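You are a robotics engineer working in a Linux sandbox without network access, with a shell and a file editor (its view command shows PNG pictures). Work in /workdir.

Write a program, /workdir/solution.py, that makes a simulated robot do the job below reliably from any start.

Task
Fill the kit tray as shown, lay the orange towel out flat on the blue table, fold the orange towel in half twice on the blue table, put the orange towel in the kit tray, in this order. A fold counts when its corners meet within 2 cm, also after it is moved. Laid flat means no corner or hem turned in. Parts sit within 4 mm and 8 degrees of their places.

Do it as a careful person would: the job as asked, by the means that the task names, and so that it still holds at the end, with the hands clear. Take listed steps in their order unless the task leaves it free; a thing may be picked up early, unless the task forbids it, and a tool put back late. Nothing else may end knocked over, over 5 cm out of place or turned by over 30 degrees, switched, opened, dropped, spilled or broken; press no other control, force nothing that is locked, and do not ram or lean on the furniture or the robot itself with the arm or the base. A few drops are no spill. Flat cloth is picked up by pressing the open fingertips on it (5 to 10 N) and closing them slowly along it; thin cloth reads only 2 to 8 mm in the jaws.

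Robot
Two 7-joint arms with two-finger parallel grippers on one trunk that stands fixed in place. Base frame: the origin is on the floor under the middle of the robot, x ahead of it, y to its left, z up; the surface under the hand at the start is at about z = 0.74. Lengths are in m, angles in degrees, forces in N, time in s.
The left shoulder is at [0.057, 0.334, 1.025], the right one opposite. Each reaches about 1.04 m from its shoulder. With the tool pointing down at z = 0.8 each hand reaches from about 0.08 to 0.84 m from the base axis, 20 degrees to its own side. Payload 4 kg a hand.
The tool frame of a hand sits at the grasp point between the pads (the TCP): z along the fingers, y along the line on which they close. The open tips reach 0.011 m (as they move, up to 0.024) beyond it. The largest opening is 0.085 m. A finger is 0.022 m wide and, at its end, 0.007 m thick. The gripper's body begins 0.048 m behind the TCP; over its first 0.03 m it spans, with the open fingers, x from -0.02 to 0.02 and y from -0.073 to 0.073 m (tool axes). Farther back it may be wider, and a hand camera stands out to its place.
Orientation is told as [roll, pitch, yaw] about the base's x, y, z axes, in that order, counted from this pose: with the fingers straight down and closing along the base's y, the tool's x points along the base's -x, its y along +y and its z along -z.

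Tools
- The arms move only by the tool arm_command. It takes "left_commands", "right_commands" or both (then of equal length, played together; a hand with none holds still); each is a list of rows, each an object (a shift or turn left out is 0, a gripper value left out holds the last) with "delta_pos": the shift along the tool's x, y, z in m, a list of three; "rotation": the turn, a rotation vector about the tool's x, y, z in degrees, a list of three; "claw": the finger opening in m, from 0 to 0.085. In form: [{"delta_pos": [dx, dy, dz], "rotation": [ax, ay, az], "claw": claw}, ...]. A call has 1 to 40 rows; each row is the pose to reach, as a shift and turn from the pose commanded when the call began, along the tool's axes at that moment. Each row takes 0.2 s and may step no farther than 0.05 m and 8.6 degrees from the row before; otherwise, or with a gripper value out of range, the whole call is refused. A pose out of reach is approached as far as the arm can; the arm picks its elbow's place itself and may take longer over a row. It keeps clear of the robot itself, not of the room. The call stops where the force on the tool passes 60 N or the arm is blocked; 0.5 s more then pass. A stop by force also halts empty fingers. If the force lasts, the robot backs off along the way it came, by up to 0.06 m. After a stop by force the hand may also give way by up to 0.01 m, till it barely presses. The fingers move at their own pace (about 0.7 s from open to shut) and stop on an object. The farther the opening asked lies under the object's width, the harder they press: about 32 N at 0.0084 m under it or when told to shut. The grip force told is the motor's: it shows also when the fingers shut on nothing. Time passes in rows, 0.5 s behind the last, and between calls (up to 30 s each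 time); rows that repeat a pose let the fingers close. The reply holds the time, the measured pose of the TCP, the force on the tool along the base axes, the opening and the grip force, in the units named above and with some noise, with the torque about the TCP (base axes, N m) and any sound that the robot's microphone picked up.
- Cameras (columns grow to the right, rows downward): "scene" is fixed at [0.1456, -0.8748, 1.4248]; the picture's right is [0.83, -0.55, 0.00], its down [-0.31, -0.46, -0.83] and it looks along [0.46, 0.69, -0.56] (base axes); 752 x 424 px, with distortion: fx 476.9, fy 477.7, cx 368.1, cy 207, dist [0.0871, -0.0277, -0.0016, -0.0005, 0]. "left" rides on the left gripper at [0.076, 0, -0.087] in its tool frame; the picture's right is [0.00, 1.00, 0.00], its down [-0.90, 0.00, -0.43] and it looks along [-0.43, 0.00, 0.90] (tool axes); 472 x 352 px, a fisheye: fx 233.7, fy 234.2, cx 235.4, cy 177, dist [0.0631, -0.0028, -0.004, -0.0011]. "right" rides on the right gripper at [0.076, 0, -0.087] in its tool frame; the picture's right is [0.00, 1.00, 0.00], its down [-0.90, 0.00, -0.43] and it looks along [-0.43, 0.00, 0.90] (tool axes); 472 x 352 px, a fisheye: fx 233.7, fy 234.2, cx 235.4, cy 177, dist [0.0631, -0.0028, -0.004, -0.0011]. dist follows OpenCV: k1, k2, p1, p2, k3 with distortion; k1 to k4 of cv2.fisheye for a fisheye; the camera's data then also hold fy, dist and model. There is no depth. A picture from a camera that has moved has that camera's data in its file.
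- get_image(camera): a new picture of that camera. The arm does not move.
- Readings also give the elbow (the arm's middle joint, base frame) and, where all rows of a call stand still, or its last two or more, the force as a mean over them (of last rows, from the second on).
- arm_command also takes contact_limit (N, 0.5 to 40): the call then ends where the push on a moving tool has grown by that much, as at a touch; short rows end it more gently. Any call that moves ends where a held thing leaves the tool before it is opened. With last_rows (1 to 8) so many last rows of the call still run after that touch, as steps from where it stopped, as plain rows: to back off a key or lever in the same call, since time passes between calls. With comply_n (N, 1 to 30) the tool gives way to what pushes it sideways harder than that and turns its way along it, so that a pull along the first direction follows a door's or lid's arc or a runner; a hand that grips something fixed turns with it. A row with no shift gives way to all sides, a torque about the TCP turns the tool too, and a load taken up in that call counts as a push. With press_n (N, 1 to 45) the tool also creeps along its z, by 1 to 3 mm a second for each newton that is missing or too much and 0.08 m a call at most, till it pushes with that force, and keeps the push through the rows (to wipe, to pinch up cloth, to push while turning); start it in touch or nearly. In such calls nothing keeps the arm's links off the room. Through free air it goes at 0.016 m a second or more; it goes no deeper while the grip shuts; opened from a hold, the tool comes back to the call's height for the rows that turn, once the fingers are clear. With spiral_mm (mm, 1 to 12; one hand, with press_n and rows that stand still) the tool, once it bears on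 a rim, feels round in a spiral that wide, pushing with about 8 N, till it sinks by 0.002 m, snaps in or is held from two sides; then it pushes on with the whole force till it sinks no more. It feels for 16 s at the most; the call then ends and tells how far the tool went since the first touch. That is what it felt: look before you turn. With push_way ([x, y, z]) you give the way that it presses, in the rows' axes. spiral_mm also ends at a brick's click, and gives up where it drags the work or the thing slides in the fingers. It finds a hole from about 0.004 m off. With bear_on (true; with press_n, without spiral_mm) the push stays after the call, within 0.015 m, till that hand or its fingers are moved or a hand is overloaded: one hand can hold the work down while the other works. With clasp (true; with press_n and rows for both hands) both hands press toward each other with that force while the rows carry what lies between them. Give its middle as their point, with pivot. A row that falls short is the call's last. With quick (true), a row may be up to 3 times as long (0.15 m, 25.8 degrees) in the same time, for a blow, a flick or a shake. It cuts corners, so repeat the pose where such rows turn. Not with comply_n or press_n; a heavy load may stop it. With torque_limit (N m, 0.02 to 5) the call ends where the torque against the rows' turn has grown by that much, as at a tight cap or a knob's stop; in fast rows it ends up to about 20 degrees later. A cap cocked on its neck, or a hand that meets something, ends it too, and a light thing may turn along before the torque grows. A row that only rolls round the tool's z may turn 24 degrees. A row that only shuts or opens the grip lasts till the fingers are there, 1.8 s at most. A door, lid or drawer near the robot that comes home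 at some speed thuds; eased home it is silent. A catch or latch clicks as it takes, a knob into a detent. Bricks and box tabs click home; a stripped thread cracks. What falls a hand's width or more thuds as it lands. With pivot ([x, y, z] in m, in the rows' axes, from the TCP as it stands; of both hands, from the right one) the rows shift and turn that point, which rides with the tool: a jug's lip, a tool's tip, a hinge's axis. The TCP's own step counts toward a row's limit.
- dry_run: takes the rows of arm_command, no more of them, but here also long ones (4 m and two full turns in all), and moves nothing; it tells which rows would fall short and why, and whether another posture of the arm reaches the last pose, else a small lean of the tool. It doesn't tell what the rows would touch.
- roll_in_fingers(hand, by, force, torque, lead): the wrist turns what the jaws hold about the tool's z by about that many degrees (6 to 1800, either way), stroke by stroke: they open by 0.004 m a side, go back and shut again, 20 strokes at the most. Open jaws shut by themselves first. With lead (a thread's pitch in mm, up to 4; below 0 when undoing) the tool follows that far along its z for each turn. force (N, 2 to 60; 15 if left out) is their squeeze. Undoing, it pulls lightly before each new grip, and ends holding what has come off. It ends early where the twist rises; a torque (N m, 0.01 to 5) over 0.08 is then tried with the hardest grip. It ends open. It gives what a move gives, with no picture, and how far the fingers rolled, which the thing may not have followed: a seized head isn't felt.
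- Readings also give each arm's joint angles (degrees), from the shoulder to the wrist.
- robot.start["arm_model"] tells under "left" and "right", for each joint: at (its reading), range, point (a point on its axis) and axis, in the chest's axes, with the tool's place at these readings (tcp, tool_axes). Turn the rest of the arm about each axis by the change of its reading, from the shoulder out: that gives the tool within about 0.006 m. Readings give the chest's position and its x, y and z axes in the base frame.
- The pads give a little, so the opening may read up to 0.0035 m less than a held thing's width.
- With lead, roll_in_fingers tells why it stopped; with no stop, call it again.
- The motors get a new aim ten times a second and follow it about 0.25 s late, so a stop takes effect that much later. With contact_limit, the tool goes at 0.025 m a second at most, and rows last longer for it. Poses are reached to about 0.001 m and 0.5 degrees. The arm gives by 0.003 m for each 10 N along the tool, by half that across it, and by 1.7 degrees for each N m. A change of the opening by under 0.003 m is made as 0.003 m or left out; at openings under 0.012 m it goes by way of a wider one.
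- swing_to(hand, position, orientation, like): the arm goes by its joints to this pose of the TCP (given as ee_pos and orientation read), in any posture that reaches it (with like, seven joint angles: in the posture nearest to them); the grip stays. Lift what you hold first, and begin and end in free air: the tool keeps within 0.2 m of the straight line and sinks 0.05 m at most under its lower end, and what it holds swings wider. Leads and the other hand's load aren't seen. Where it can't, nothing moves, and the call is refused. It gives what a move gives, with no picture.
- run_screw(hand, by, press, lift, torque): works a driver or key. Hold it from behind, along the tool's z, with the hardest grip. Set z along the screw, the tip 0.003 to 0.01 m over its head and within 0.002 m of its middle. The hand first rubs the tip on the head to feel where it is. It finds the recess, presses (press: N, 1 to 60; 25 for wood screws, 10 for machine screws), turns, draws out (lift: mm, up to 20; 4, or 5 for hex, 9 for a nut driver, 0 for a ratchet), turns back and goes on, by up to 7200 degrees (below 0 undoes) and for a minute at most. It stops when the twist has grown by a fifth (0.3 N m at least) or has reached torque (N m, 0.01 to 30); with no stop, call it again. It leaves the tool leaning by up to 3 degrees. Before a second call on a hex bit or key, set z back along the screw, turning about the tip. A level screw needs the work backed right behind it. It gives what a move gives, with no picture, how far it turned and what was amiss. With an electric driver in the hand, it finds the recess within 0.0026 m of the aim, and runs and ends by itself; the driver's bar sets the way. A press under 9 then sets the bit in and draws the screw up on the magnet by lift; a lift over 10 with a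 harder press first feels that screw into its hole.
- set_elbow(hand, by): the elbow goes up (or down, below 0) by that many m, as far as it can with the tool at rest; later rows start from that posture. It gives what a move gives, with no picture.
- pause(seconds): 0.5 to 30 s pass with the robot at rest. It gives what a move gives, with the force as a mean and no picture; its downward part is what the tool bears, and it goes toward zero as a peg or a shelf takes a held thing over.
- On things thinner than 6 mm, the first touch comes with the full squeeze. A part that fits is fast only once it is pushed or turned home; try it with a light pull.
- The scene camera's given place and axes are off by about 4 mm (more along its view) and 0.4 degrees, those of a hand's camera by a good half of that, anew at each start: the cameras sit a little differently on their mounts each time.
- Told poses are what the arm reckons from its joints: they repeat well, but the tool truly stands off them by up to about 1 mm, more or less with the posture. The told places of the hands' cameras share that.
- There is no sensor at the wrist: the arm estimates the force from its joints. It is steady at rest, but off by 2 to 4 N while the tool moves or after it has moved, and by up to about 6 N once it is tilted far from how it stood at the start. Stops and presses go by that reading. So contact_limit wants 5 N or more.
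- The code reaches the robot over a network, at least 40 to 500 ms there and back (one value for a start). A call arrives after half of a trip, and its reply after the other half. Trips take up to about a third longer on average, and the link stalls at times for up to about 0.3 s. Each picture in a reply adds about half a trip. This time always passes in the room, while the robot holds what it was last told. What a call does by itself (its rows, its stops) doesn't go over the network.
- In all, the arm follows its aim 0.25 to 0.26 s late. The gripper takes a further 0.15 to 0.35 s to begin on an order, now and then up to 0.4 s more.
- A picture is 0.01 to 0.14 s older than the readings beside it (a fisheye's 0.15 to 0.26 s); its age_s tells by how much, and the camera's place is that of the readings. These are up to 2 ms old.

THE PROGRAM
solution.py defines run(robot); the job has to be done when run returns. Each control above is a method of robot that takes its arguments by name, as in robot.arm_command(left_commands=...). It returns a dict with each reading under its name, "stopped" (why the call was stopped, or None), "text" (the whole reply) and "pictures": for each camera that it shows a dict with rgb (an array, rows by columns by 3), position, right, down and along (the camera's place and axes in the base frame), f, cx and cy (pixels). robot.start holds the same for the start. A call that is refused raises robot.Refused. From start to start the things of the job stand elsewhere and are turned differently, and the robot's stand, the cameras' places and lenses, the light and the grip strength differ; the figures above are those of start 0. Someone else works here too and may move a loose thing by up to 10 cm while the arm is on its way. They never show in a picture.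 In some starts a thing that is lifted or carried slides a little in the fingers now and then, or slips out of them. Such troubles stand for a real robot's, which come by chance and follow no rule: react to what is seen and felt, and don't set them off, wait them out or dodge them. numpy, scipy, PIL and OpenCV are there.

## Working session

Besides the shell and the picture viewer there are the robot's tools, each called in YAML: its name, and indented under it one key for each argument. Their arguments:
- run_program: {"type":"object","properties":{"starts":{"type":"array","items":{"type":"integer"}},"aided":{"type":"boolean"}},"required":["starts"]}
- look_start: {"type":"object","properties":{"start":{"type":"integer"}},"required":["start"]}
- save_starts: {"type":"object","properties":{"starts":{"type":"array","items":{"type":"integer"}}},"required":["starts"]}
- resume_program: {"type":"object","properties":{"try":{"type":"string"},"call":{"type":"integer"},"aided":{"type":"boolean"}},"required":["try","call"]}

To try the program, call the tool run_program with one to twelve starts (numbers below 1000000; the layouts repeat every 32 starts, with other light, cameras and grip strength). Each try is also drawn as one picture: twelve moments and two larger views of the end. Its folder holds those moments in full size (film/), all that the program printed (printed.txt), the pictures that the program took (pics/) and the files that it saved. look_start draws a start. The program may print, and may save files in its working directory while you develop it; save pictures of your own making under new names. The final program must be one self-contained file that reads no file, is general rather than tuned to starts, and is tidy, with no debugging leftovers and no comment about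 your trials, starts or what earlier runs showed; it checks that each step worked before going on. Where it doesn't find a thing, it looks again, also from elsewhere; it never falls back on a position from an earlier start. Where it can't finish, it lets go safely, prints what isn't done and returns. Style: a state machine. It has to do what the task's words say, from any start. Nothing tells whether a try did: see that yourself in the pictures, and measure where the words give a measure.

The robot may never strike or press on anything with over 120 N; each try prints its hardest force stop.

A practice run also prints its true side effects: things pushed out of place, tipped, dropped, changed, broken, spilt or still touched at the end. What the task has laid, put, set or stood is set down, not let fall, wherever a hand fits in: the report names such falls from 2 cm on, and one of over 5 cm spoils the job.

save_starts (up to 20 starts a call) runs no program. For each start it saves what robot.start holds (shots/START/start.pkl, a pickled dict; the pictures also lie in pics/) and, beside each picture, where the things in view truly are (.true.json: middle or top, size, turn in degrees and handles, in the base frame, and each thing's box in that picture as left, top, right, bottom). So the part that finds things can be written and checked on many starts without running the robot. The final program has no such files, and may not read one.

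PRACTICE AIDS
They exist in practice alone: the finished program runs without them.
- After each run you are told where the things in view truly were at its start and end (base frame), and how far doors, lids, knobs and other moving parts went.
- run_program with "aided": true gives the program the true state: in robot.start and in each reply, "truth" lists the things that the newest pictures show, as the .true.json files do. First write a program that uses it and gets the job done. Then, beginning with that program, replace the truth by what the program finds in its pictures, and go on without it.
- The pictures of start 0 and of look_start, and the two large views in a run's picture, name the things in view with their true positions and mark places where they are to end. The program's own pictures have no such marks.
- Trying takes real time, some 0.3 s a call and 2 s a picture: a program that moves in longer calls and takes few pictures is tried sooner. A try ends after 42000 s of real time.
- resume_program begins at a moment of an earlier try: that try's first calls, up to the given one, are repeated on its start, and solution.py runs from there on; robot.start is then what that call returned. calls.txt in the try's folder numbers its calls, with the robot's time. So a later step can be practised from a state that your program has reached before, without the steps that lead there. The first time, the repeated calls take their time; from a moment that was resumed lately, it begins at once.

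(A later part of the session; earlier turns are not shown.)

```bash
cd /workdir && cat src/f_job.py | head -520
```

```text
# ---------------------------------------------------------------- looking and travelling

TRAVEL_Z = 0.91
THINNEST_CLOTH, DOUBLED_CLOTH = 0.0012, 0.0062  # what one layer and two read at least in the jaws
# Ways to look at a spot, in order of preference: the hand's tilt and the slant of the line of sight.
FROM_ABOVE = ((12, 0), (22, 10), (32, 20), (42, 30), (55, 42), (0, -12), (-10, -22))
OBLIQUELY = ((-5, -27), (35, 30), (45, 38), (10, -12), (55, 45))


class Robot(Arms):
    """The arms with their cameras."""

    def __init__(self, robot):
        super().__init__(robot)
        self.mount_error = {}

    def view(self, hand):
        picture = self.robot.get_image(camera=hand)["pictures"][hand]
        view = View(picture, self.pose(hand), np.clip(self.width(hand), 0, OPEN))
        return view.remounted(self.mount_error.get(hand, np.zeros(6)))

    @staticmethod
    def viewpoint(hand, target, height, turn=0.0, ways=FROM_ABOVE):
        """A pose for looking at the target, turned as nearly as can be by that much from the arm's line."""
        for easing, (tilt, slant) in itertools.product((1, 0.7, 0.4, 0), ways):
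            head = azimuth(target - SHOULDER[hand]) + easing * turn
            camera = target + height * (UP - np.tan(np.radians(slant)) * unit(head))
            pose = Pose.of_camera(camera, head, tilt)
            if in_reach(hand, pose):
                return pose
        raise Setback(f"the {hand} hand cannot look there")

    @staticmethod
    def rest_pose(hand):
        bearing = 55 * SIDE[hand]
        return Pose(at_height(SHOULDER[hand] + 0.54 * unit(bearing), 1.04), bearing, 15)

    def route(self, hand, goal, lowest=TRAVEL_Z):
        """A way over the tops of the things on the table that keeps the wrist away from the shoulder."""
        ends = self.pose(hand).raised_to(lowest), goal.raised_to(lowest)
        closest = min(0.54, *(flat_distance(pose.p, SHOULDER[hand]) for pose in ends))
        knots = [[*pose.p - SHOULDER[hand], wrist_turn(hand, pose), pose.tilt, pose.roll] for pose in ends]
        poses = []
        for x, y, z, turn, tilt, roll in np.linspace(*knots, 5):
            bearing, stretch = azimuth((x, y)), max(np.hypot(x, y), closest)
            poses.append(Pose(SHOULDER[hand] + stretch * unit(bearing) + z * UP, bearing + turn, tilt, roll))
        return [*(within_reach(hand, pose) for pose in poses), goal]

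    def travel(self, goals, claw=None):
        self.move({hand: self.route(hand, goal) for hand, goal in goals.items()}, claw=claw)
        if any(self.is_bent_back(hand) for hand in goals):
            raise Setback("an elbow has swung behind its shoulder")

    def rest(self, *hands):
        """Parks hands out to their own sides, in the plain posture."""
        routes = {hand: self.route(hand, self.rest_pose(hand)) for hand in hands
                  if flat_distance(self.pose(hand).p, self.rest_pose(hand).p) > 0.02}
        stopped = routes and self.follow(routes, claw=OPEN)
        for hand in hands:
            if stopped or self.is_twisted(hand):
                self.unwind(hand, self.rest_pose(hand))

    def make_way_for(self, hand):
        self.rest(*(other for other in HANDS if other != hand))

    def look(self, poses):
        """Pictures from the given pose of each hand."""
        self.travel(poses, claw=OPEN)
        for hand, pose in poses.items():
            if self.is_twisted(hand) and pose.p[2] > TRAVEL_Z + 0.12:
                self.unwind(hand, pose)
        self.stay(poses, [None])
        return [self.view(hand) for hand in poses]

    def look_round(self, hand, target, height, turns, ways=FROM_ABOVE):
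        self.make_way_for(hand)
        return [self.look({hand: self.viewpoint(hand, target, height, turn, ways)})[0] for turn in turns]

    def lower_until_touch(self, hand, depth, step=0.003):
        self.follow({hand: [self.pose(hand).shifted(-depth * UP)]}, step=step, contact_limit=7)

    def rise(self, hand):
        self.follow({hand: [within_reach(hand, self.pose(hand).raised_to(TRAVEL_Z))]}, step=0.02)

    def slide_cloth(self, start, end, turn):
        """Presses the open fingertips on the cloth, and takes it along over the table."""
        hand = nearer_hand(start)
        head = azimuth(start - SHOULDER[hand]) - turn / 2
        self.make_way_for(hand)
        self.travel({hand: reaching(hand, at_height(start, TABLE_Z + 0.05), head)}, claw=0.08)
        self.lower_until_touch(hand, 0.07, step=0.005)
        here = self.pose(hand)
        there = replace(here.shifted(at_height(end - start, 0.0)), head=here.head + turn)
        self.follow({hand: [here, there]}, step=0.006, press_n=4.5)
        self.rise(hand)

    def pinch(self, pinches, press, least_width=THINNEST_CLOTH):
        """Presses the open fingertips on the cloth and closes them slowly along it."""
        hands = [pinch.hand for pinch in pinches]
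        opening = pinches[0].opening
        if not all(pinch.pose for pinch in pinches):
            raise Setback("the towel lies out of reach")
        self.travel({pinch.hand: pinch.pose.shifted(0.025 * UP) for pinch in pinches}, claw=opening)
        self.follow({pinch.hand: [pinch.pose.shifted(0.003 * UP)] for pinch in pinches}, step=0.005, contact_limit=12)
        self.stay(hands, [None] * 4, press_n=press)
        self.work_one_finger({pinch.hand: pinch.inward for pinch in pinches}, opening, 0.0, press_n=press)
        log("GRIP", [self.width(hand) for hand in hands])
        if min(self.width(hand) for hand in hands) < least_width:
            self.release_cloth({pinch.hand: pinch.inward + 180 for pinch in pinches}, 0.04, -0.004)
            raise Setback("the fingers missed a layer of the towel")

    def hands_with_cloth(self):
        return [hand for hand in HANDS if THINNEST_CLOTH < self.width(hand) < 0.03]

    def carry_cloth(self, paths, step=0.03):
        self.move(paths, step=step)
        if not set(paths) <= set(self.hands_with_cloth()):
            raise Setback("the towel has slipped out")

    def release_cloth(self, outward, sweep, sink=0.0):
        """Opens each hand toward its azimuth, and strokes the cloth out that way with the other finger."""
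        self.work_one_finger({hand: way + 180 for hand, way in outward.items()}, 0.004, 0.05)
        ends = {hand: reaching(hand, self.pose(hand).tips() + sweep * unit(way) - sink * UP, self.pose(hand).head)
                for hand, way in outward.items()}
        self.move({hand: [end, end.shifted(0.04 * UP)] for hand, end in ends.items()}, step=0.01)


# ---------------------------------------------------------------- the job

HANGING = 0.365
# Depth on the table and height of the fingertips. The low hem is dragged first, so that it trails.
LAYING_BACK = ((0.3, HANGING), (0.42, HANGING), (0.42, 0.315), (0.32, 0.28), (0.16, 0.265), (0.22, HANGING),
               *[(0.42, HANGING)] * 3, (0.42, 0.315), (0.32, 0.285), (0.19, 0.17), (0.09, 0.05), (0.05, 0.01))
LAYING_FORTH = ((0.2, HANGING), (-0.05, HANGING), (-0.05, 0.27), (0.1, 0.25), (0.22, 0.15), (0.31, 0.05), (0.355, 0.01))
# Place along the table and height of the fingertips.
TRAILING_PATH = (0.1, 0.45), (0.25, 0.48), (0.25, 0.42), (0.13, 0.37), (-0.17, 0.07), (-0.25, 0.02)
# Distance short of the far hem, height of the fingertips and the left hand's turn.
FIRST_FOLD = (0.2, 0.18, -100), (0.14, 0.15, -80), (0.08, 0.1, -65), (0.04, 0.05, -52), (0.024, 0.018, -45)
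# Distance short of the right edge and height of the fingertips.
SECOND_FOLD = (0.28, 0.045), (0.23, 0.1), (0.17, 0.118), (0.11, 0.1), (0.07, 0.06), (0.056, 0.028)
# The fingertips outward and left of their last place, and their height. The push back squares the layers.
STOWING_PATH = ((-0.005, 0.26, 0.05), (-0.005, 0.19, 0.085), (-0.005, 0.12, 0.085), (-0.005, 0.0, 0.075),
                (0.007, -0.032, 0.029), (-0.003, 0.01, 0.029))
STOWING_TURN = 63
HEAP_FOLLOWS = 0.9  # the share of the hand's turn that a crumpled towel makes under the fingertips
# The first fold is laid a little to the right, as the second one pushes its inner layers out.
FOLD_SKEW = 0.0, -0.0085, 0.8
HALF_HAND_GAP = 0.145
FROM_CREASE = 0.103, 0.104  # where the second fold is taken up and laid down
FARTHEST_POCKET = 0.85
TRIES_PER_STEP = 30


class Job:
    """A state machine: each state is a method that returns the next state."""

    def __init__(self, robot):
        self.robot = Robot(robot)
        self.refusal = robot.Refused
        self.checkpoint = self.get_bearings  # the state to go on from after a setback
        self.tries = 0  # spent on the present step
        self.table = self.tray = self.bench = self.towel = self.transfer = self.held = None
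        self.loose = {}  # the parts outside their pockets, as last seen
        self.filled, self.failed_poses = [], []
        self.by_near_hem, self.area_before, self.stalls = True, 0.0, 0  # of the last tries at spreading the towel
        self.tray_home = None  # the tray as it stood before it was drawn nearer
        self.towel_spot = None  # where the last move should have left the towel

    def run(self):
        state = self.get_bearings
        while state:
            log("STATE", state.__name__)
            try:
                state = state()
            except (Setback, self.refusal) as trouble:
                log("SETBACK", trouble)
                print(f"Setback in {state.__name__}: {trouble}")
                self.tries += 1
                state = None if state == self.give_up else self.recover
            if state and self.tries > TRIES_PER_STEP:
                state = self.give_up

    @property
    def variation(self):
        """A small shift that makes each new look a different one."""
        return -0.06 * np.sin(2.0 * self.tries)

    def put_held_part_aside(self):
        robot, grasp = self.robot, self.held
        self.held = None
        if robot.width(grasp.hand) > grasp.span - 0.008:
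            here = robot.pose(grasp.hand)
            terrain = self.terrain(without=grasp.part.kind)
            spots = nearest(terrain.free_spots(0.05), here.p, 30)
            if transfer := plan_set_down(grasp, here.tilt, spots, terrain):
                path = carry_path(grasp, here, transfer.place, terrain, clearance=0.025)
                robot.follow({grasp.hand: path + [transfer.place.shifted(0.025 * UP)]})
            robot.lower_until_touch(grasp.hand, 0.16, step=0.005)
        robot.stay([grasp.hand], [grasp.span + POCKET_PLAY, None])

    def put_towel_down(self):
        robot, self.area_before = self.robot, 0.0
        if hands := robot.hands_with_cloth():
            poses = {hand: robot.pose(hand) for hand in hands}
            robot.follow({hand: [pose.shifted((TABLE_Z + 2 * LAYER - pose.tips()[2]) * UP)]
                          for hand, pose in poses.items()}, step=0.005, contact_limit=7)
            robot.stay(hands, [0.05])

    def clear_hands(self):
        """Sets down what is held, and parks the hands."""
        if self.held:
            self.put_held_part_aside()
        elif not self.wanted:
            self.put_towel_down()
        for hand in HANDS:
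            self.robot.rise(hand)
        self.robot.rest(*HANDS)

    def recover(self):
        """Clears the hands and looks again."""
        if self.transfer:
            self.failed_poses += [self.transfer.grasp.pose, self.transfer.place]
            self.transfer = None
        if not self.wanted and any(self.robot.pose(hand).p[2] > TRAVEL_Z for hand in self.robot.hands_with_cloth()):
            return self.trail_towel
        self.clear_hands()
        return self.checkpoint

    def give_up(self):
        steps = [f"put the {kind.name} into its pocket" for kind in KIT if kind not in self.filled]
        reached = {self.check_first_fold: 1, self.check_second_fold: 1, self.check_stowed: 2}.get(self.checkpoint, 0)
        steps += ["lay the towel out flat", "fold the towel twice", "put the towel into the tray"][reached:]
        print("Not done: " + "; ".join(steps) + ".")
        self.clear_hands()

    def finish(self):
        self.clear_hands()
        print("Done: the tray is filled, and the towel lies folded in it.")

    def get_bearings(self):
        """Finds the table and the tray, and calibrates the camera that will work there."""
        robot = self.robot
        poses = {hand: Pose(np.array([0.55 + self.variation, 0.32 * SIDE[hand], 1.1]), 0, 20) for hand in HANDS}
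        for hand in HANDS:
            robot.unwind(hand, poses[hand])
        views = robot.look(poses)
        self.table = find_table(views)
        self.tray = find_tray(self.table, views)
        if not self.tray:
            raise Setback("the tray is not in sight")
        hand = nearer_hand(self.tray.origin)
        views = robot.look_round(hand, at_height(self.tray.origin, Tray.INSERT_Z), 0.23, (-80, 0, 80))
        robot.mount_error[hand] = calibrate(self.tray, views)
        self.see_tray([view.remounted(robot.mount_error[hand]) for view in views])
        return self.survey

    # ------------------------------------------------------------ filling the tray

    @property
    def wanted(self):
        """The next part on the card."""
        return next((kind for kind in KIT if kind not in self.filled), None)

    def terrain(self, without=None):
        parts = [seated(kind, self.tray) for kind in self.filled]
        parts += [part for kind, part in self.loose.items() if kind is not without]
        return Terrain(self.table, self.tray, parts, [self.towel.outline] if self.wanted else [], self.failed_poses)

    def see_tray(self, views):
        """Follows the tray, which is light and shifts. Returns whether it was seen."""
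        tray, share = max((fit_tray(self.tray, view) for view in views), key=lambda fit: fit[1])
        tray = tray if share > 0.45 else find_tray(self.table, views)
        self.tray = tray or self.tray
        check_tray(self, share)
        return tray is not None

    def survey(self):
        """Looks over the whole table."""
        robot, table = self.robot, self.table
        self.checkpoint, shift = self.survey, self.variation
        targets = {"left": table.point(0.22 + shift, table.left_end - 0.18 + shift),
                   "right": self.tray.point(-0.1 + shift, 0.0)}
        views = robot.look({hand: robot.viewpoint(hand, targets[hand], 0.44) for hand in HANDS})
        farther_in = targets["left"] - 0.27 * unit(table.ahead + 90)
        views += robot.look({"left": robot.viewpoint("left", farther_in, 0.44, turn=20)})
        self.see_tray(views)
        self.towel = Towel(table, table.ahead, views, layers=1)
        for kind in KIT:
            if kind not in self.filled and (part := find_part(kind, views, table, self.tray)):
                self.loose[kind] = part
                check_part(self, part, "survey")
            elif kind is self.wanted:
                raise Setback(f"the {kind.name} is not in sight")
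        return self.choose_move

    def choose_move(self):
        """Looks closely at the next part, and ticks it off or plans its next move."""
        kind, rough = self.wanted, self.loose[self.wanted].middle
        views = self.robot.look_round(nearer_hand(rough), at_height(rough, 0.77), 0.25, (-45, 45), OBLIQUELY)
        part = find_part(kind, views, self.table, self.tray)
        if not part:
            raise Setback(f"the {kind.name} is not where it was")
        self.loose[kind] = part
        check_part(self, part, "close" + " SEATED" * part.is_seated)
        if part.is_seated:
            self.filled.append(self.loose.pop(kind).kind)
            self.tries, self.transfer, self.failed_poses = 0, None, []
            return self.survey if self.wanted else self.put_tray_back if self.tray_home else self.inspect_towel
        self.tries += 1
        pockets = [self.tray.pocket(kind) for kind in KIT]
        if max(flat_distance(pocket, SHOULDER[nearer_hand(pocket)]) for pocket in pockets) > FARTHEST_POCKET:
            return self.draw_tray_nearer
        self.transfer = plan_transfer(part, self.tray, self.terrain(without=kind))
        if not self.transfer:
            return self.nudge_part
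        log("PLAN", self.transfer.grasp.hand, self.transfer.grasp.pose, self.transfer.place, self.transfer.cost, self.transfer.into_pocket)
        return self.pick_part

    def look_at_tray(self):
        target = self.tray.point(-0.08, self.variation)
        if not self.see_tray(self.robot.look_round(nearer_hand(self.tray.origin), target, 0.3, (0,))):
            raise Setback("the tray is not in sight")

    def slide_tray(self, goal):
        """Takes the tray by its left wall, and slides it over the table."""
        robot, hand = self.robot, nearer_hand(goal.origin)
        start, end = (reaching(hand, tray.point(-0.16, Tray.HALF_WIDTH - Tray.WALL / 2, TABLE_Z + 0.015), tray.ahead)
                      for tray in (self.tray, goal))
        robot.make_way_for(hand)
        robot.travel({hand: start.shifted(0.04 * UP)}, claw=0.03)
        robot.move({hand: [start]}, step=0.005, contact_limit=10)
        robot.stay([hand], [0.012, 0.002, None])
        self.tray = goal
        robot.follow({hand: [end]}, step=0.005, contact_limit=15)
        robot.stay([hand], [0.03, None])
        robot.rise(hand)

    def draw_tray_nearer(self):
        self.tray_home = self.tray_home or self.tray
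        nearer = unit(azimuth(SHOULDER[nearer_hand(self.tray.origin)] - self.tray.bed_middle))
        self.slide_tray(replace(self.tray, origin=self.tray.origin + 0.08 * nearer))
        self.look_at_tray()
        return self.choose_move

    def put_tray_back(self):
        self.checkpoint = self.put_tray_back
        self.look_at_tray()
        if np.linalg.norm(self.tray.bed_corners() - self.tray_home.bed_corners(), axis=1).max() < 0.02:
            return self.inspect_towel
        self.tries += 1
        self.slide_tray(self.tray_home)
        return self.put_tray_back

    def nudge_part(self):
        robot, kind = self.robot, self.wanted
        nudge = plan_nudge(self.loose[kind], self.terrain(without=kind))
        if not nudge:
            raise Setback(f"no hand gets at the {kind.name}")
        hand, start = nudge.grasp.hand, nudge.grasp.pose
        robot.make_way_for(hand)
        robot.travel({hand: start.shifted(0.012 * UP)}, claw=NUDGE_OPENING)
        robot.lower_until_touch(hand, 0.03)
        stroke = [robot.pose(hand).shifted(nudge.place.p - start.p)] * 3
        robot.follow({hand: stroke}, step=0.002, press_n=6, push_way=(-UP @ start.axes).tolist())
        return self.choose_move

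    def pick_part(self):
        robot, grasp = self.robot, self.transfer.grasp
        hand, kind = grasp.hand, self.wanted
        robot.make_way_for(hand)
        lift = UP * (grasp.part.points[:, 2].max() + 0.04 - grasp.pose.p[2])
        robot.travel({hand: grasp.pose.shifted(lift)}, claw=grasp.span + 0.03)
        robot.stay([hand], [None])
        match = Match(kind, robot.view(hand), self.tray)
        part = refine(grasp.part, [match], step=0.002)
        check_part(self, part, "again q%.2f" % match.quality(part))
        if match.quality(part) < 0.1 or flat_distance(part.middle, grasp.part.middle) > 0.012:
            raise Setback(f"the {kind.name} has moved")
        turn = Rotation.from_matrix(part.axes @ grasp.part.axes.T)
        pose = Pose(part.middle + turn.apply(grasp.pose.p - grasp.part.middle),
                    grasp.pose.head + turn.as_rotvec(degrees=True)[2], grasp.pose.tilt)
        robot.move({hand: [pose.shifted(lift - 0.008 * UP)] * 2}, claw=grasp.opening)
        robot.move({hand: [pose]}, step=0.01, contact_limit=12)
        pose = robot.pose(hand)
        centring = pose.axes[:, 1] * ((pose.p - part.middle) @ pose.axes[:, 1])
        self.held = Grasp(hand, pose, part.moved(*centring))
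        robot.stay([hand], [grasp.span + 0.004, grasp.span - 0.010, None])
        if not grasp.is_held_at(robot.width(hand)):
            raise Setback(f"the fingers did not close on the {kind.name}")
        return self.carry_part

    def check_hold(self):
        if not self.held.is_held_at(self.robot.width(self.held.hand)):
            raise Setback(f"the {self.wanted.name} has slipped out")

    def carry_part(self):
        robot, grasp, place = self.robot, self.held, self.transfer.place
        path = carry_path(grasp, grasp.pose, place, self.terrain(without=self.wanted))
        log("CARRY", len(path), np.round([p.p[2] - grasp.pose.p[2] for p in path[::3]], 3))
        robot.move({grasp.hand: path}, step=0.025)
        self.check_hold()
        return self.insert_part if self.transfer.into_pocket else self.set_part_down

    def let_part_go(self):
        """Opens the fingers as far as the neighbours allow, and draws them up."""
        self.check_hold()
        robot, grasp, terrain = self.robot, self.held, self.terrain(without=self.wanted)
        pose = robot.pose(grasp.hand)
        roomy = (play for play in (0.02, 0.012, 0.007)
                 if terrain.overlap(pose.p + hand_points(grasp.span + play) @ pose.axes.T, 0.002) < 0.003)
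        robot.stay([grasp.hand], [grasp.span + next(roomy, POCKET_PLAY), None])
        self.loose[self.wanted], self.held = grasp.carried_to(pose), None
        robot.move({grasp.hand: [robot.pose(grasp.hand).raised_to(TRAVEL_Z)]}, step=0.025)

    def set_part_down(self):
        hand = self.held.hand
        self.robot.move({hand: [self.transfer.place.shifted(0.013 * UP)]}, step=0.015)
        self.robot.lower_until_touch(hand, 0.025)
        self.let_part_go()
        return self.choose_move

    def insert_part(self):
        """Lowers the part into its pocket, feeling round for it if it lands on the rim."""
        robot, grasp, kind = self.robot, self.held, self.wanted
        hand, before = grasp.hand, self.tray
        depth = Tray.INSERT_Z - Tray.SEAT_Z
        robot.stay([hand], [None])
        self.see_tray([robot.view(hand)])
        check_part(self, grasp.carried_to(robot.pose(hand)), "held")
        if flat_distance(before.pocket(kind), self.tray.pocket(kind)) > 0.015:
            raise Setback("the tray has moved")
        planned = self.transfer.place
        place = grasp.setting_on(self.tray.pocket(kind), planned.head + self.tray.ahead - before.ahead, planned.tilt)

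        def left_to_go():
            log("DEPTH %.1f" % (1e3 * (robot.pose(hand).p[2] - place.p[2])))
            return robot.pose(hand).p[2] - place.p[2]

        above = place.shifted((depth + 0.015) * UP)
        robot.move({hand: [above.raised_to(robot.pose(hand).p[2]), above]}, step=0.015)
        robot.follow({hand: [above.shifted(-0.003 * UP), place.shifted(-0.006 * UP)]}, step=0.003, contact_limit=7)
        self.check_hold()
        if abs(left_to_go() - depth) < 0.007:
            robot.stay([hand], [None, None], press_n=10, spiral_mm=6, push_way=(-UP @ place.axes).tolist())
        if left_to_go() > depth - 0.007:
            raise Setback(f"the {kind.name} does not go into its pocket")
        self.let_part_go()
        return self.choose_move

    # ------------------------------------------------------------ the towel

    def see_towel(self, target, height, layers):
        views = self.robot.look_round(nearer_hand(self.tray.origin), target, height, (10, -45))
        self.towel = Towel(self.table, self.bench.ahead, views, layers)
        self.towel_spot = self.towel.box.mean(0)
        check_towel(self, layers)
        return views

    def look_over_bench(self):
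        self.see_tray(self.see_towel(self.bench.point(0.19, self.variation / 2), 0.45, layers=1))

    def inspect_towel(self):
        self.checkpoint, self.bench = self.inspect_towel, Bench.for_both_arms(self.table, self.tray)
        self.look_over_bench()
        return self.fold_once if self.towel.is_flat else self.pick_towel_up

    def take_one_layer(self, pinches):
        robot = self.robot
        self.tries += 1
        self.checkpoint = self.inspect_towel
        robot.pinch(pinches, press=7 if pinches[0].slope else 5)
        again = [pinch.on_top() for pinch in pinches if pinch.slope and robot.width(pinch.hand) > DOUBLED_CLOTH]
        if again and all(pinch.pose and abs(pinch.pose.tilt) < 20 for pinch in again):
            robot.release_cloth({pinch.hand: pinch.inward + 180 for pinch in again}, 0.0)
            robot.pinch(again, press=5)
        robot.carry_cloth({pinch.hand: [robot.pose(pinch.hand).shifted(0.08 * UP)] for pinch in pinches})

    def turn_to_the_front(self, hem):
        """Slides the towel round till this hem is the near one."""
        bench, middle = self.bench, self.towel.outline.mean(0)
        own = Frame(middle, bench.ahead + hem.turn)
        depth, across = own.coordinates(self.towel.outline)[0].max(), own.coordinates(hem.last.point)[1]
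        self.robot.slide_cloth(middle, bench.point(0.39 - depth, -0.195 - across), -hem.turn / HEAP_FOLLOWS)
        self.look_over_bench()

    def choose_hem(self, sides):
        """The likeliest hem that both hands get at. On a sideways bench the towel may have to be turned for that."""
        for may_turn in (self.bench.is_sideways, self.bench.is_sideways, False):
            terrain, hems = self.terrain(), find_hems(self.towel, self.bench, sides)
            handy = next((hem for hem in hems if hem.is_handy(terrain)), None)
            if not (hems and may_turn) or (handy and handy.doubt < hems[0].doubt + 2):
                return handy
            self.turn_to_the_front(hems[0])
            sides = (True,)

    def pick_towel_up(self):
        """Takes the towel by the ends of a hem; where that has not helped, by the opposite hem, then by one corner."""
        gain = (self.towel.area - self.area_before) / (TOWEL_SIDE ** 2 - self.area_before)
        self.area_before = max(self.area_before, min(self.towel.area, 0.97 * TOWEL_SIDE ** 2))
        self.stalls = 0 if gain > 0.2 else self.stalls + 1
        sides = {0: (True, False), 1: (not self.by_near_hem,)}.get(self.stalls, ())
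        if hem := self.choose_hem(sides):
            self.by_near_hem = hem.is_near or self.bench.is_sideways
            self.take_one_layer(hem.pinches)
            return self.spread_towel
        pinch = plan_single_pinch(self.towel, self.terrain())
        self.robot.make_way_for(pinch.hand)
        self.take_one_layer([pinch])
        return self.trail_towel

    def undo_first_fold(self):
        far_right, far_left = self.towel.outermost[2:]
        self.by_near_hem, self.area_before = False, 0.0
        self.take_one_layer([Pinch.of_corner(hand, corner, self.bench).on_top()
                             for hand, corner in zip(HANDS, (far_left, far_right))])
        return self.spread_towel

    def shake_out(self):
        self.take_one_layer([Pinch.of_middle(nearer_hand(self.tray.origin), self.towel)])
```

```bash
cd /workdir && sed -n 520,662p src/f_job.py; cat src/z_debug.py; cat src/z_trial.py; cat dev/z_trial_full.py
```

```text
        self.take_one_layer([Pinch.of_middle(nearer_hand(self.tray.origin), self.towel)])
        return self.trail_towel

    def spread_towel(self):
        """Lets the towel hang, draws its hem taut, and lays it down with that hem last."""
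        robot, bench = self.robot, self.bench
        stations, turn = (LAYING_BACK, 45) if self.by_near_hem else (LAYING_FORTH, -45)

        def paths(aside, stations):
            return {hand: [reaching(hand, bench.point(depth, side * aside, TABLE_Z + height),
                                    bench.ahead + side * turn + bench.half_turn(hand, turn))
                           for depth, height in stations] for hand, side in SIDE.items()}

        def half_gap():
            return flat_distance(*(robot.pose(hand).tips() for hand in HANDS)) / 2

        robot.carry_cloth({hand: robot.route(hand, first, TABLE_Z)[1:-1] + [second]
                           for hand, (first, second) in paths(min(half_gap(), 0.125), stations[:2]).items()})
        robot.follow({hand: [robot.pose(hand).shifted((0.147 - half_gap()) * side * unit(bench.ahead + 90))]
                      for hand, side in SIDE.items()}, step=0.002, contact_limit=5)
        log("GAP %.3f" % half_gap(), robot.width("left"), robot.width("right"))
        robot.carry_cloth(paths(half_gap(), stations[2:]))
        robot.release_cloth({hand: bench.ahead + side * (turn + 90) for hand, side in SIDE.items()}, 0.04, 0.005)
        return self.inspect_towel

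    def trail_towel(self):
        """Lets the towel hang from one hand and draws it out along the table, which brings a hem to light."""
        robot = self.robot
        self.checkpoint, self.area_before = self.inspect_towel, 0.0
        hand, *others = robot.hands_with_cloth()
        if others:
            robot.stay(others, [0.05])
        here, lane = robot.pose(hand), self.bench.lane(hand)
        robot.carry_cloth({hand: [reaching(hand, here.tips() + 0.05 * UP, here.head)]})
        robot.make_way_for(hand)
        robot.carry_cloth({hand: [reaching(hand, lane.point(along, 0.0, TABLE_Z + height), self.table.ahead)
                                  for along, height in TRAILING_PATH]})
        robot.release_cloth({hand: lane.ahead + 180}, 0.04)
        return self.inspect_towel

    def glance(self, hand, layers, find, expected):
        """Where a corner or an edge of the towel lies by now, as a hand sees it in mid-fold."""
        self.robot.stay([hand], [None])
        seen = find(Towel(self.table, self.bench.ahead, [self.robot.view(hand)], layers), expected)
        check_glance(self, hand, layers, seen, expected)
        return seen if flat_distance(seen, expected) < 0.1 / layers else expected

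    def fold_once(self):
        """Lifts the near corners, which draws the far hem into easy reach, and lays them on its corners."""
        robot, bench = self.robot, self.bench
        near_left, near_right, far_right, far_left = self.towel.outermost
        swap = {hand: bench.half_turn(hand, -90) for hand in HANDS}
        robot.pinch([Pinch(hand, corner.point, corner.inward, wrap(corner.inward - 90 * SIDE[hand] + swap[hand]))
                     for hand, corner in zip(HANDS, (near_left, near_right))], press=7)

        def paths(left, right, stations):
            hem = Frame((left + right) / 2, azimuth(left - right) - 90).nudged(*FOLD_SKEW)
            return {hand: [reaching(hand, hem.point(-short, side * HALF_HAND_GAP, TABLE_Z + height),
                                    hem.ahead + side * turn + swap[hand]) for short, height, turn in stations]
                    for hand, side in SIDE.items()}

        drawn = 0.08 if bench.is_sideways else 0.155
        ends = [corner.point - drawn * unit(bench.ahead) for corner in (far_left, far_right)]
        robot.carry_cloth(paths(*ends, [(0.335 - drawn, 0.06, -135), *FIRST_FOLD[:-2]]))
        ends = [self.glance(hand, 1, Towel.corner_near, end) for hand, end in zip(HANDS, ends)]
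        robot.carry_cloth(paths(*ends, FIRST_FOLD[-2:]), step=0.02)
        outward = {hand: robot.pose(hand).head + 90 * side + swap[hand] for hand, side in SIDE.items()}
        robot.release_cloth(outward, 0.05, 0.007)
        self.towel_spot = np.mean(ends, axis=0) - TOWEL_SIDE / 4 * unit(bench.ahead)
        return self.check_first_fold

    def check_first_fold(self):
        self.checkpoint = self.check_first_fold
        self.see_towel(self.towel_spot, 0.33, layers=2)
        if self.towel.is_folded_once:
            return self.fold_again
        return self.shake_out if self.bench.is_sideways else self.undo_first_fold

    def fold_again(self):
        """Takes both layers at the left edge and lays them on the right one."""
        robot, hand = self.robot, "left"
        crease = [corner.point for corner in self.towel.outermost[:2]]
        rightward = azimuth(crease[1] - crease[0])
        start, end = (self.towel.edge_near(point + by * unit(rightward + 90)) for point, by in zip(crease, FROM_CREASE))
        pinch = Pinch(hand, start, rightward, rightward + 90, opening=0.056, gap=0.008, slope=9)
        robot.make_way_for(hand)
        robot.pinch([pinch], press=10, least_width=DOUBLED_CLOTH)

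        def path(edge, stations):
            return {hand: [reaching(hand, edge - short * unit(rightward) + height * UP, pinch.head)
                           for short, height in stations]}

        robot.carry_cloth(path(end, SECOND_FOLD[:-2]), step=0.02)
        shift = (self.glance(hand, 3, Towel.edge_near, end) - end) @ unit(rightward)
        robot.carry_cloth(path(end + shift * unit(rightward), SECOND_FOLD[-2:]), step=0.02)
        robot.release_cloth({hand: rightward}, 0.045, 0.003)
        self.towel_spot = self.towel_spot + TOWEL_SIDE / 4 * unit(rightward)
        return self.check_second_fold

    def check_second_fold(self):
        self.checkpoint = self.check_second_fold
        self.see_towel(self.towel_spot, 0.28, layers=4)
        if not self.towel.is_folded_twice:
            return self.shake_out
        return self.turn_folded_towel if self.bench.is_sideways else self.stow_towel

    def turn_folded_towel(self):
        """Slides the towel round, so that its open side faces the tray."""
        start, self.towel_spot = self.towel_spot, self.bench.point(0.27, -0.06)
        self.bench = Bench.across(self.table, self.tray)
        self.robot.slide_cloth(start, self.towel_spot, 90)
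        return self.check_second_fold

    def stow_towel(self):
        """Takes the towel by its four corners and draws it over the rim into the tray."""
        self.look_at_tray()
        robot, hand = self.robot, nearer_hand(self.tray.origin)
        box, bed = self.towel.box, Frame(self.tray.bed_middle, self.tray.ahead)
        packet = Frame(box.mean(0), azimuth(box[0] - box[1]) - 90)
        pinch = Pinch(hand, self.towel.outermost[2].point, packet.ahead + 135, packet.ahead + 45,
                      opening=0.082, gap=0.004, slope=8)
        robot.pinch([pinch], press=12, least_width=0.008)
        tips, head = robot.pose(hand).tips(), bed.ahead + STOWING_TURN
        x, y = packet.coordinates(tips)
        room = pinch.opening / 2 * unit(head - 90)  # the hand goes this much farther as it opens
        path = [reaching(hand, bed.point(x + out, y + left, TABLE_Z + height) + room, head).shifted(-room)
                for out, left, height in STOWING_PATH]
        robot.carry_cloth({hand: [reaching(hand, tips + 0.02 * UP, pinch.head), *path]}, step=0.018)
        robot.work_one_finger({hand: head + 90}, 0.012, pinch.opening)
        robot.rise(hand)
        return self.check_stowed

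    def check_stowed(self):
        self.checkpoint = self.check_stowed
        self.see_tray(self.see_towel(self.tray.bed_middle, 0.28, layers=5))
        is_stowed = self.towel.is_folded_twice and self.tray.bed_holds(self.towel.outline)
        return self.finish if is_stowed else self.shake_out


def run(robot):
    try: Trial(Spy(robot)).run()
    except Exception: log(__import__('traceback').format_exc())


# ---- development only
import builtins, pickle, time as _time
_LOG = open('log.txt', 'w')
def log(*a): builtins.print(*a, file=_LOG, flush=True)
np.set_printoptions(precision=4, suppress=True, linewidth=200)
class Spy:
    def __init__(s, robot):
        s.r = robot; s.start = robot.start; s.Refused = robot.Refused; s.n = 0; s.truth = {}; s.truths = {}; s.note(robot.start)
    def note(s, r):
        for t in r.get('truth') or []:
            s.truth[t['name'] + ('_top' if 'top' in t else '')] = t
        if r.get('pictures'):
            pass
    def __getattr__(s, name):
        def call(**kw):
            try: r = getattr(s.r, name)(**kw)
            except s.r.Refused as e:
                log('   REFUSED', name, e); raise
            s.n += 1; s.note(r)
            if name == 'get_image': log('   #%d pic %s' % (s.n, kw['camera']))
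            elif 'time' in r:
                hs = [h for h in HANDS if h + '_commands' in kw or kw.get('hand') == h]
                ex = [l for l in r['text'].split('\n') if not l.startswith(('left_', 'right_', 'chest', 'time', 'truth', 'left joints', 'right joints'))]
                o = {k: v for k, v in kw.items() if not k.endswith('_commands') and k not in ('hand', 'position', 'orientation', 'like', 'push_way')}
                for h in hs:
                    log('   #%d %.1f' % (s.n, r['time']), h[0], r[h + '_ee_pos'], r[h + '_orientation'], 'F', r[h + '_contact_force'], 'w', r[h + '_width'], r[h + '_grasp_force'], 'q', [round(q) for q in r[h + '_joint angles']], o or '', ex or '')
            return r
        return call
Pose.__repr__ = lambda s: '<%.3f %.3f %.3f h%.0f t%.0f r%.0f>' % (*s.p, s.head, s.tilt, s.roll)
def check_tray(job, share):
    t = job.robot.robot.truth.get('kit tray_top')
    if t: log('TRAY share %.2f' % share, ((job.tray.origin - t['top'] - .157 * unit(t['yaw'] + 90))[:2] * 1e3).round(1), '%.1f' % (job.tray.ahead - t['yaw'] - 90))
def check_part(job, part, tag):
    t = job.robot.robot.truth.get(part.kind.name)
    if t: log('PART', part.kind.name[:5], tag, ((part.middle - t['centre']) * 1e3).round(1), 'lean %.0f/%.0f' % (part.lean, t['tilt']), '' if part.kind.is_round else 'yaw %.0f' % wrap(azimuth(part.axes[:, 0]) - t['yaw'], 180))
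    else: log('PART', part.kind.name[:5], tag, part.middle, 'lean %.0f' % part.lean)
def check_held(job):
    if job.robot.robot.truth:
        job.robot.view(job.held.hand); check_part(job, job.held.carried_to(job.robot.pose(job.held.hand)), 'held')
_SHOTS = {}
_view = Robot.view
def _spy_view(s, hand, *a, **k):
    v = _view(s, hand, *a, **k); p = v.pose
    _SHOTS[s.robot.n] = dict(hand=hand, pose=(p.p, p.head, p.tilt, p.roll), width=v.width, mount=s.mount_error.get(hand, np.zeros(6)), truth=dict(s.robot.truth))
    pickle.dump(_SHOTS, open('views.pkl', 'wb'))
    return v
Robot.view = _spy_view
def check_towel(job, layers):
    t = job.robot.robot.truth.get('orange towel'); tw = job.towel
    log('TABLE', *job.table.origin[:2], job.table.ahead, job.table.coordinates(job.bench.point(.2, 0))[1])
    head = 'TOWEL%d area %.2f size %.0f %.0f' % (layers, tw.area / .35**2, *np.multiply(tw.size, 1e3)) + ('' if tw.is_smooth or layers == 1 else ' ROUGH')
    if not t: return log(head)
    c = np.array(t['own_corners']); side = np.linalg.norm(c - np.roll(c, -1, 0), axis=1)
    if layers == 1:
        job.order = [np.linalg.norm(c - p, axis=1).argmin() for p in tw.box]
        return log(head, 'open %.2f top %.0f' % (t['lies_open'], 1e3 * (t['top_z'] - .74)), 'sides', np.int32(side * 1e3))
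    c = c[job.order][::-1]; f = azimuth(tw.box[0] - tw.box[1]) - 90 + 0 * (layers == 5)
    off = lambda i, j: '(%.0f %.0f)' % tuple(1e3 * np.array(Frame(c[j], f).coordinates(c[i])))
    if layers == 2: log(head, 'L', off(3, 0), 'R', off(2, 1), 'top %.0f' % (1e3 * (t['top_z'] - .74)))
    else: log(head, off(3, 0), off(2, 0), off(1, 0), 'MAX %.0f' % (1e3 * max(flat_distance(a, b) for a in c for b in c)), 'z', np.int32(1e3 * (c[[0, 3, 2, 1], 2] - .74)))
def check_glance(job, hand, layers, seen, expected):
    t = job.robot.robot.truth.get('orange towel'); f = lambda v: '(%.0f %.0f)' % tuple(v[:2] * 1e3)
    extra = ''
    if t and layers == 1: extra = 'true' + f(np.array(t['own_corners'])[job.order][3 - HANDS.index(hand)] - seen)
    log('GLANCE', hand[0], f(seen - expected), extra)
Job.snap = lambda *a: None
LAYOUTS=np.array([[0.661, 0.061], [0.589, 0.009], [0.495, 0.636], [0.59, 0.073], [0.73, 0.123], [0.692, 0.166], [0.682, -0.016], [0.667, 0.198], [0.647, 0.055], [0.628, 0.052], [0.673, 0.144], [0.679, 0.124], [0.767, 0.047], [0.747, 0.222], [0.634, 0.036], [0.671, 0.072], [0.719, 0.194], [0.706, -0.001], [0.607, -0.036], [0.625, 0.18], [0.712, 0.057], [0.649, 0.238], [0.661, 0.164], [0.616, 0.044], [0.668, 0.114], [0.609, 0.004], [0.739, 0.081], [0.683, 0.106], [0.633, 0.089], [0.612, 0.015], [0.66, 0.089], [0.643, -0.006]])
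class Trial(Job):
    looks = cycle = 0
    def __init__(s, robot):
        s.layout = np.linalg.norm(LAYOUTS - robot.truth['orange towel']['centre'][:2], axis=1).argmin()
        s.defaults = {k: globals()[k] for v in VARIANTS for k in v}; s.vary(); Job.__init__(s, robot)
    def vary(s):
        s.v = (s.layout + s.cycle) % len(VARIANTS); log('SETBACK V%d' % s.v); globals().update({**s.defaults, **VARIANTS[s.v]})
    def inspect_towel(s):
        s.looks += 1
        return Job.inspect_towel(s) if s.looks < (8 if s.layout == 2 else LOOKS) else None
    def finish(s):
        s.cycle += 1; s.tries = 0
        if s.cycle == CYCLES or s.layout == 2: return Job.finish(s)
        s.vary(); return s.shake_out
CYCLES, LOOKS = 4, 26
HIGH = (STOWING_PATH[0], (-.005, .19, .085), (-.005, .12, .085), (-.005, 0., .075), *STOWING_PATH[4:])
ARC = (*STOWING_PATH[:4], (.007,-.025,.04),(-.015,.0,.075),(-.04,.04,.1),(-.015,.015,.075),(.003,.003,.029))
short = lambda d: (*SECOND_FOLD[:4], (.067 + d, .06), (.053 + d, .028))
VARIANTS = [dict(STOWING_PATH=HIGH), dict(STOWING_PATH=HIGH, SECOND_FOLD=short(.004)), dict(STOWING_PATH=HIGH, SECOND_FOLD=short(.002), HALF_HAND_GAP=.139), dict(STOWING_PATH=ARC, SECOND_FOLD=short(.002))]
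LAYOUTS=np.array([[0.661, 0.061], [0.589, 0.009], [0.495, 0.636], [0.59, 0.073], [0.73, 0.123], [0.692, 0.166], [0.682, -0.016], [0.667, 0.198], [0.647, 0.055], [0.628, 0.052], [0.673, 0.144], [0.679, 0.124], [0.767, 0.047], [0.747, 0.222], [0.634, 0.036], [0.671, 0.072], [0.719, 0.194], [0.706, -0.001], [0.607, -0.036], [0.625, 0.18], [0.712, 0.057], [0.649, 0.238], [0.661, 0.164], [0.616, 0.044], [0.668, 0.114], [0.609, 0.004], [0.739, 0.081], [0.683, 0.106], [0.633, 0.089], [0.612, 0.015], [0.66, 0.089], [0.643, -0.006]])
class Trial(Job):
    looks = 0
    def __init__(s, robot):
        s.layout = np.linalg.norm(LAYOUTS - robot.truth['orange towel']['centre'][:2], axis=1).argmin(); s.v = s.layout % len(VARIANTS)
        log('SETBACK V%d' % s.v); globals().update(VARIANTS[s.v]); Job.__init__(s, robot)
    def inspect_towel(s):
        s.looks += 1
        return Job.inspect_towel(s) if s.looks < 12 else None
VARIANTS = [{}]
```

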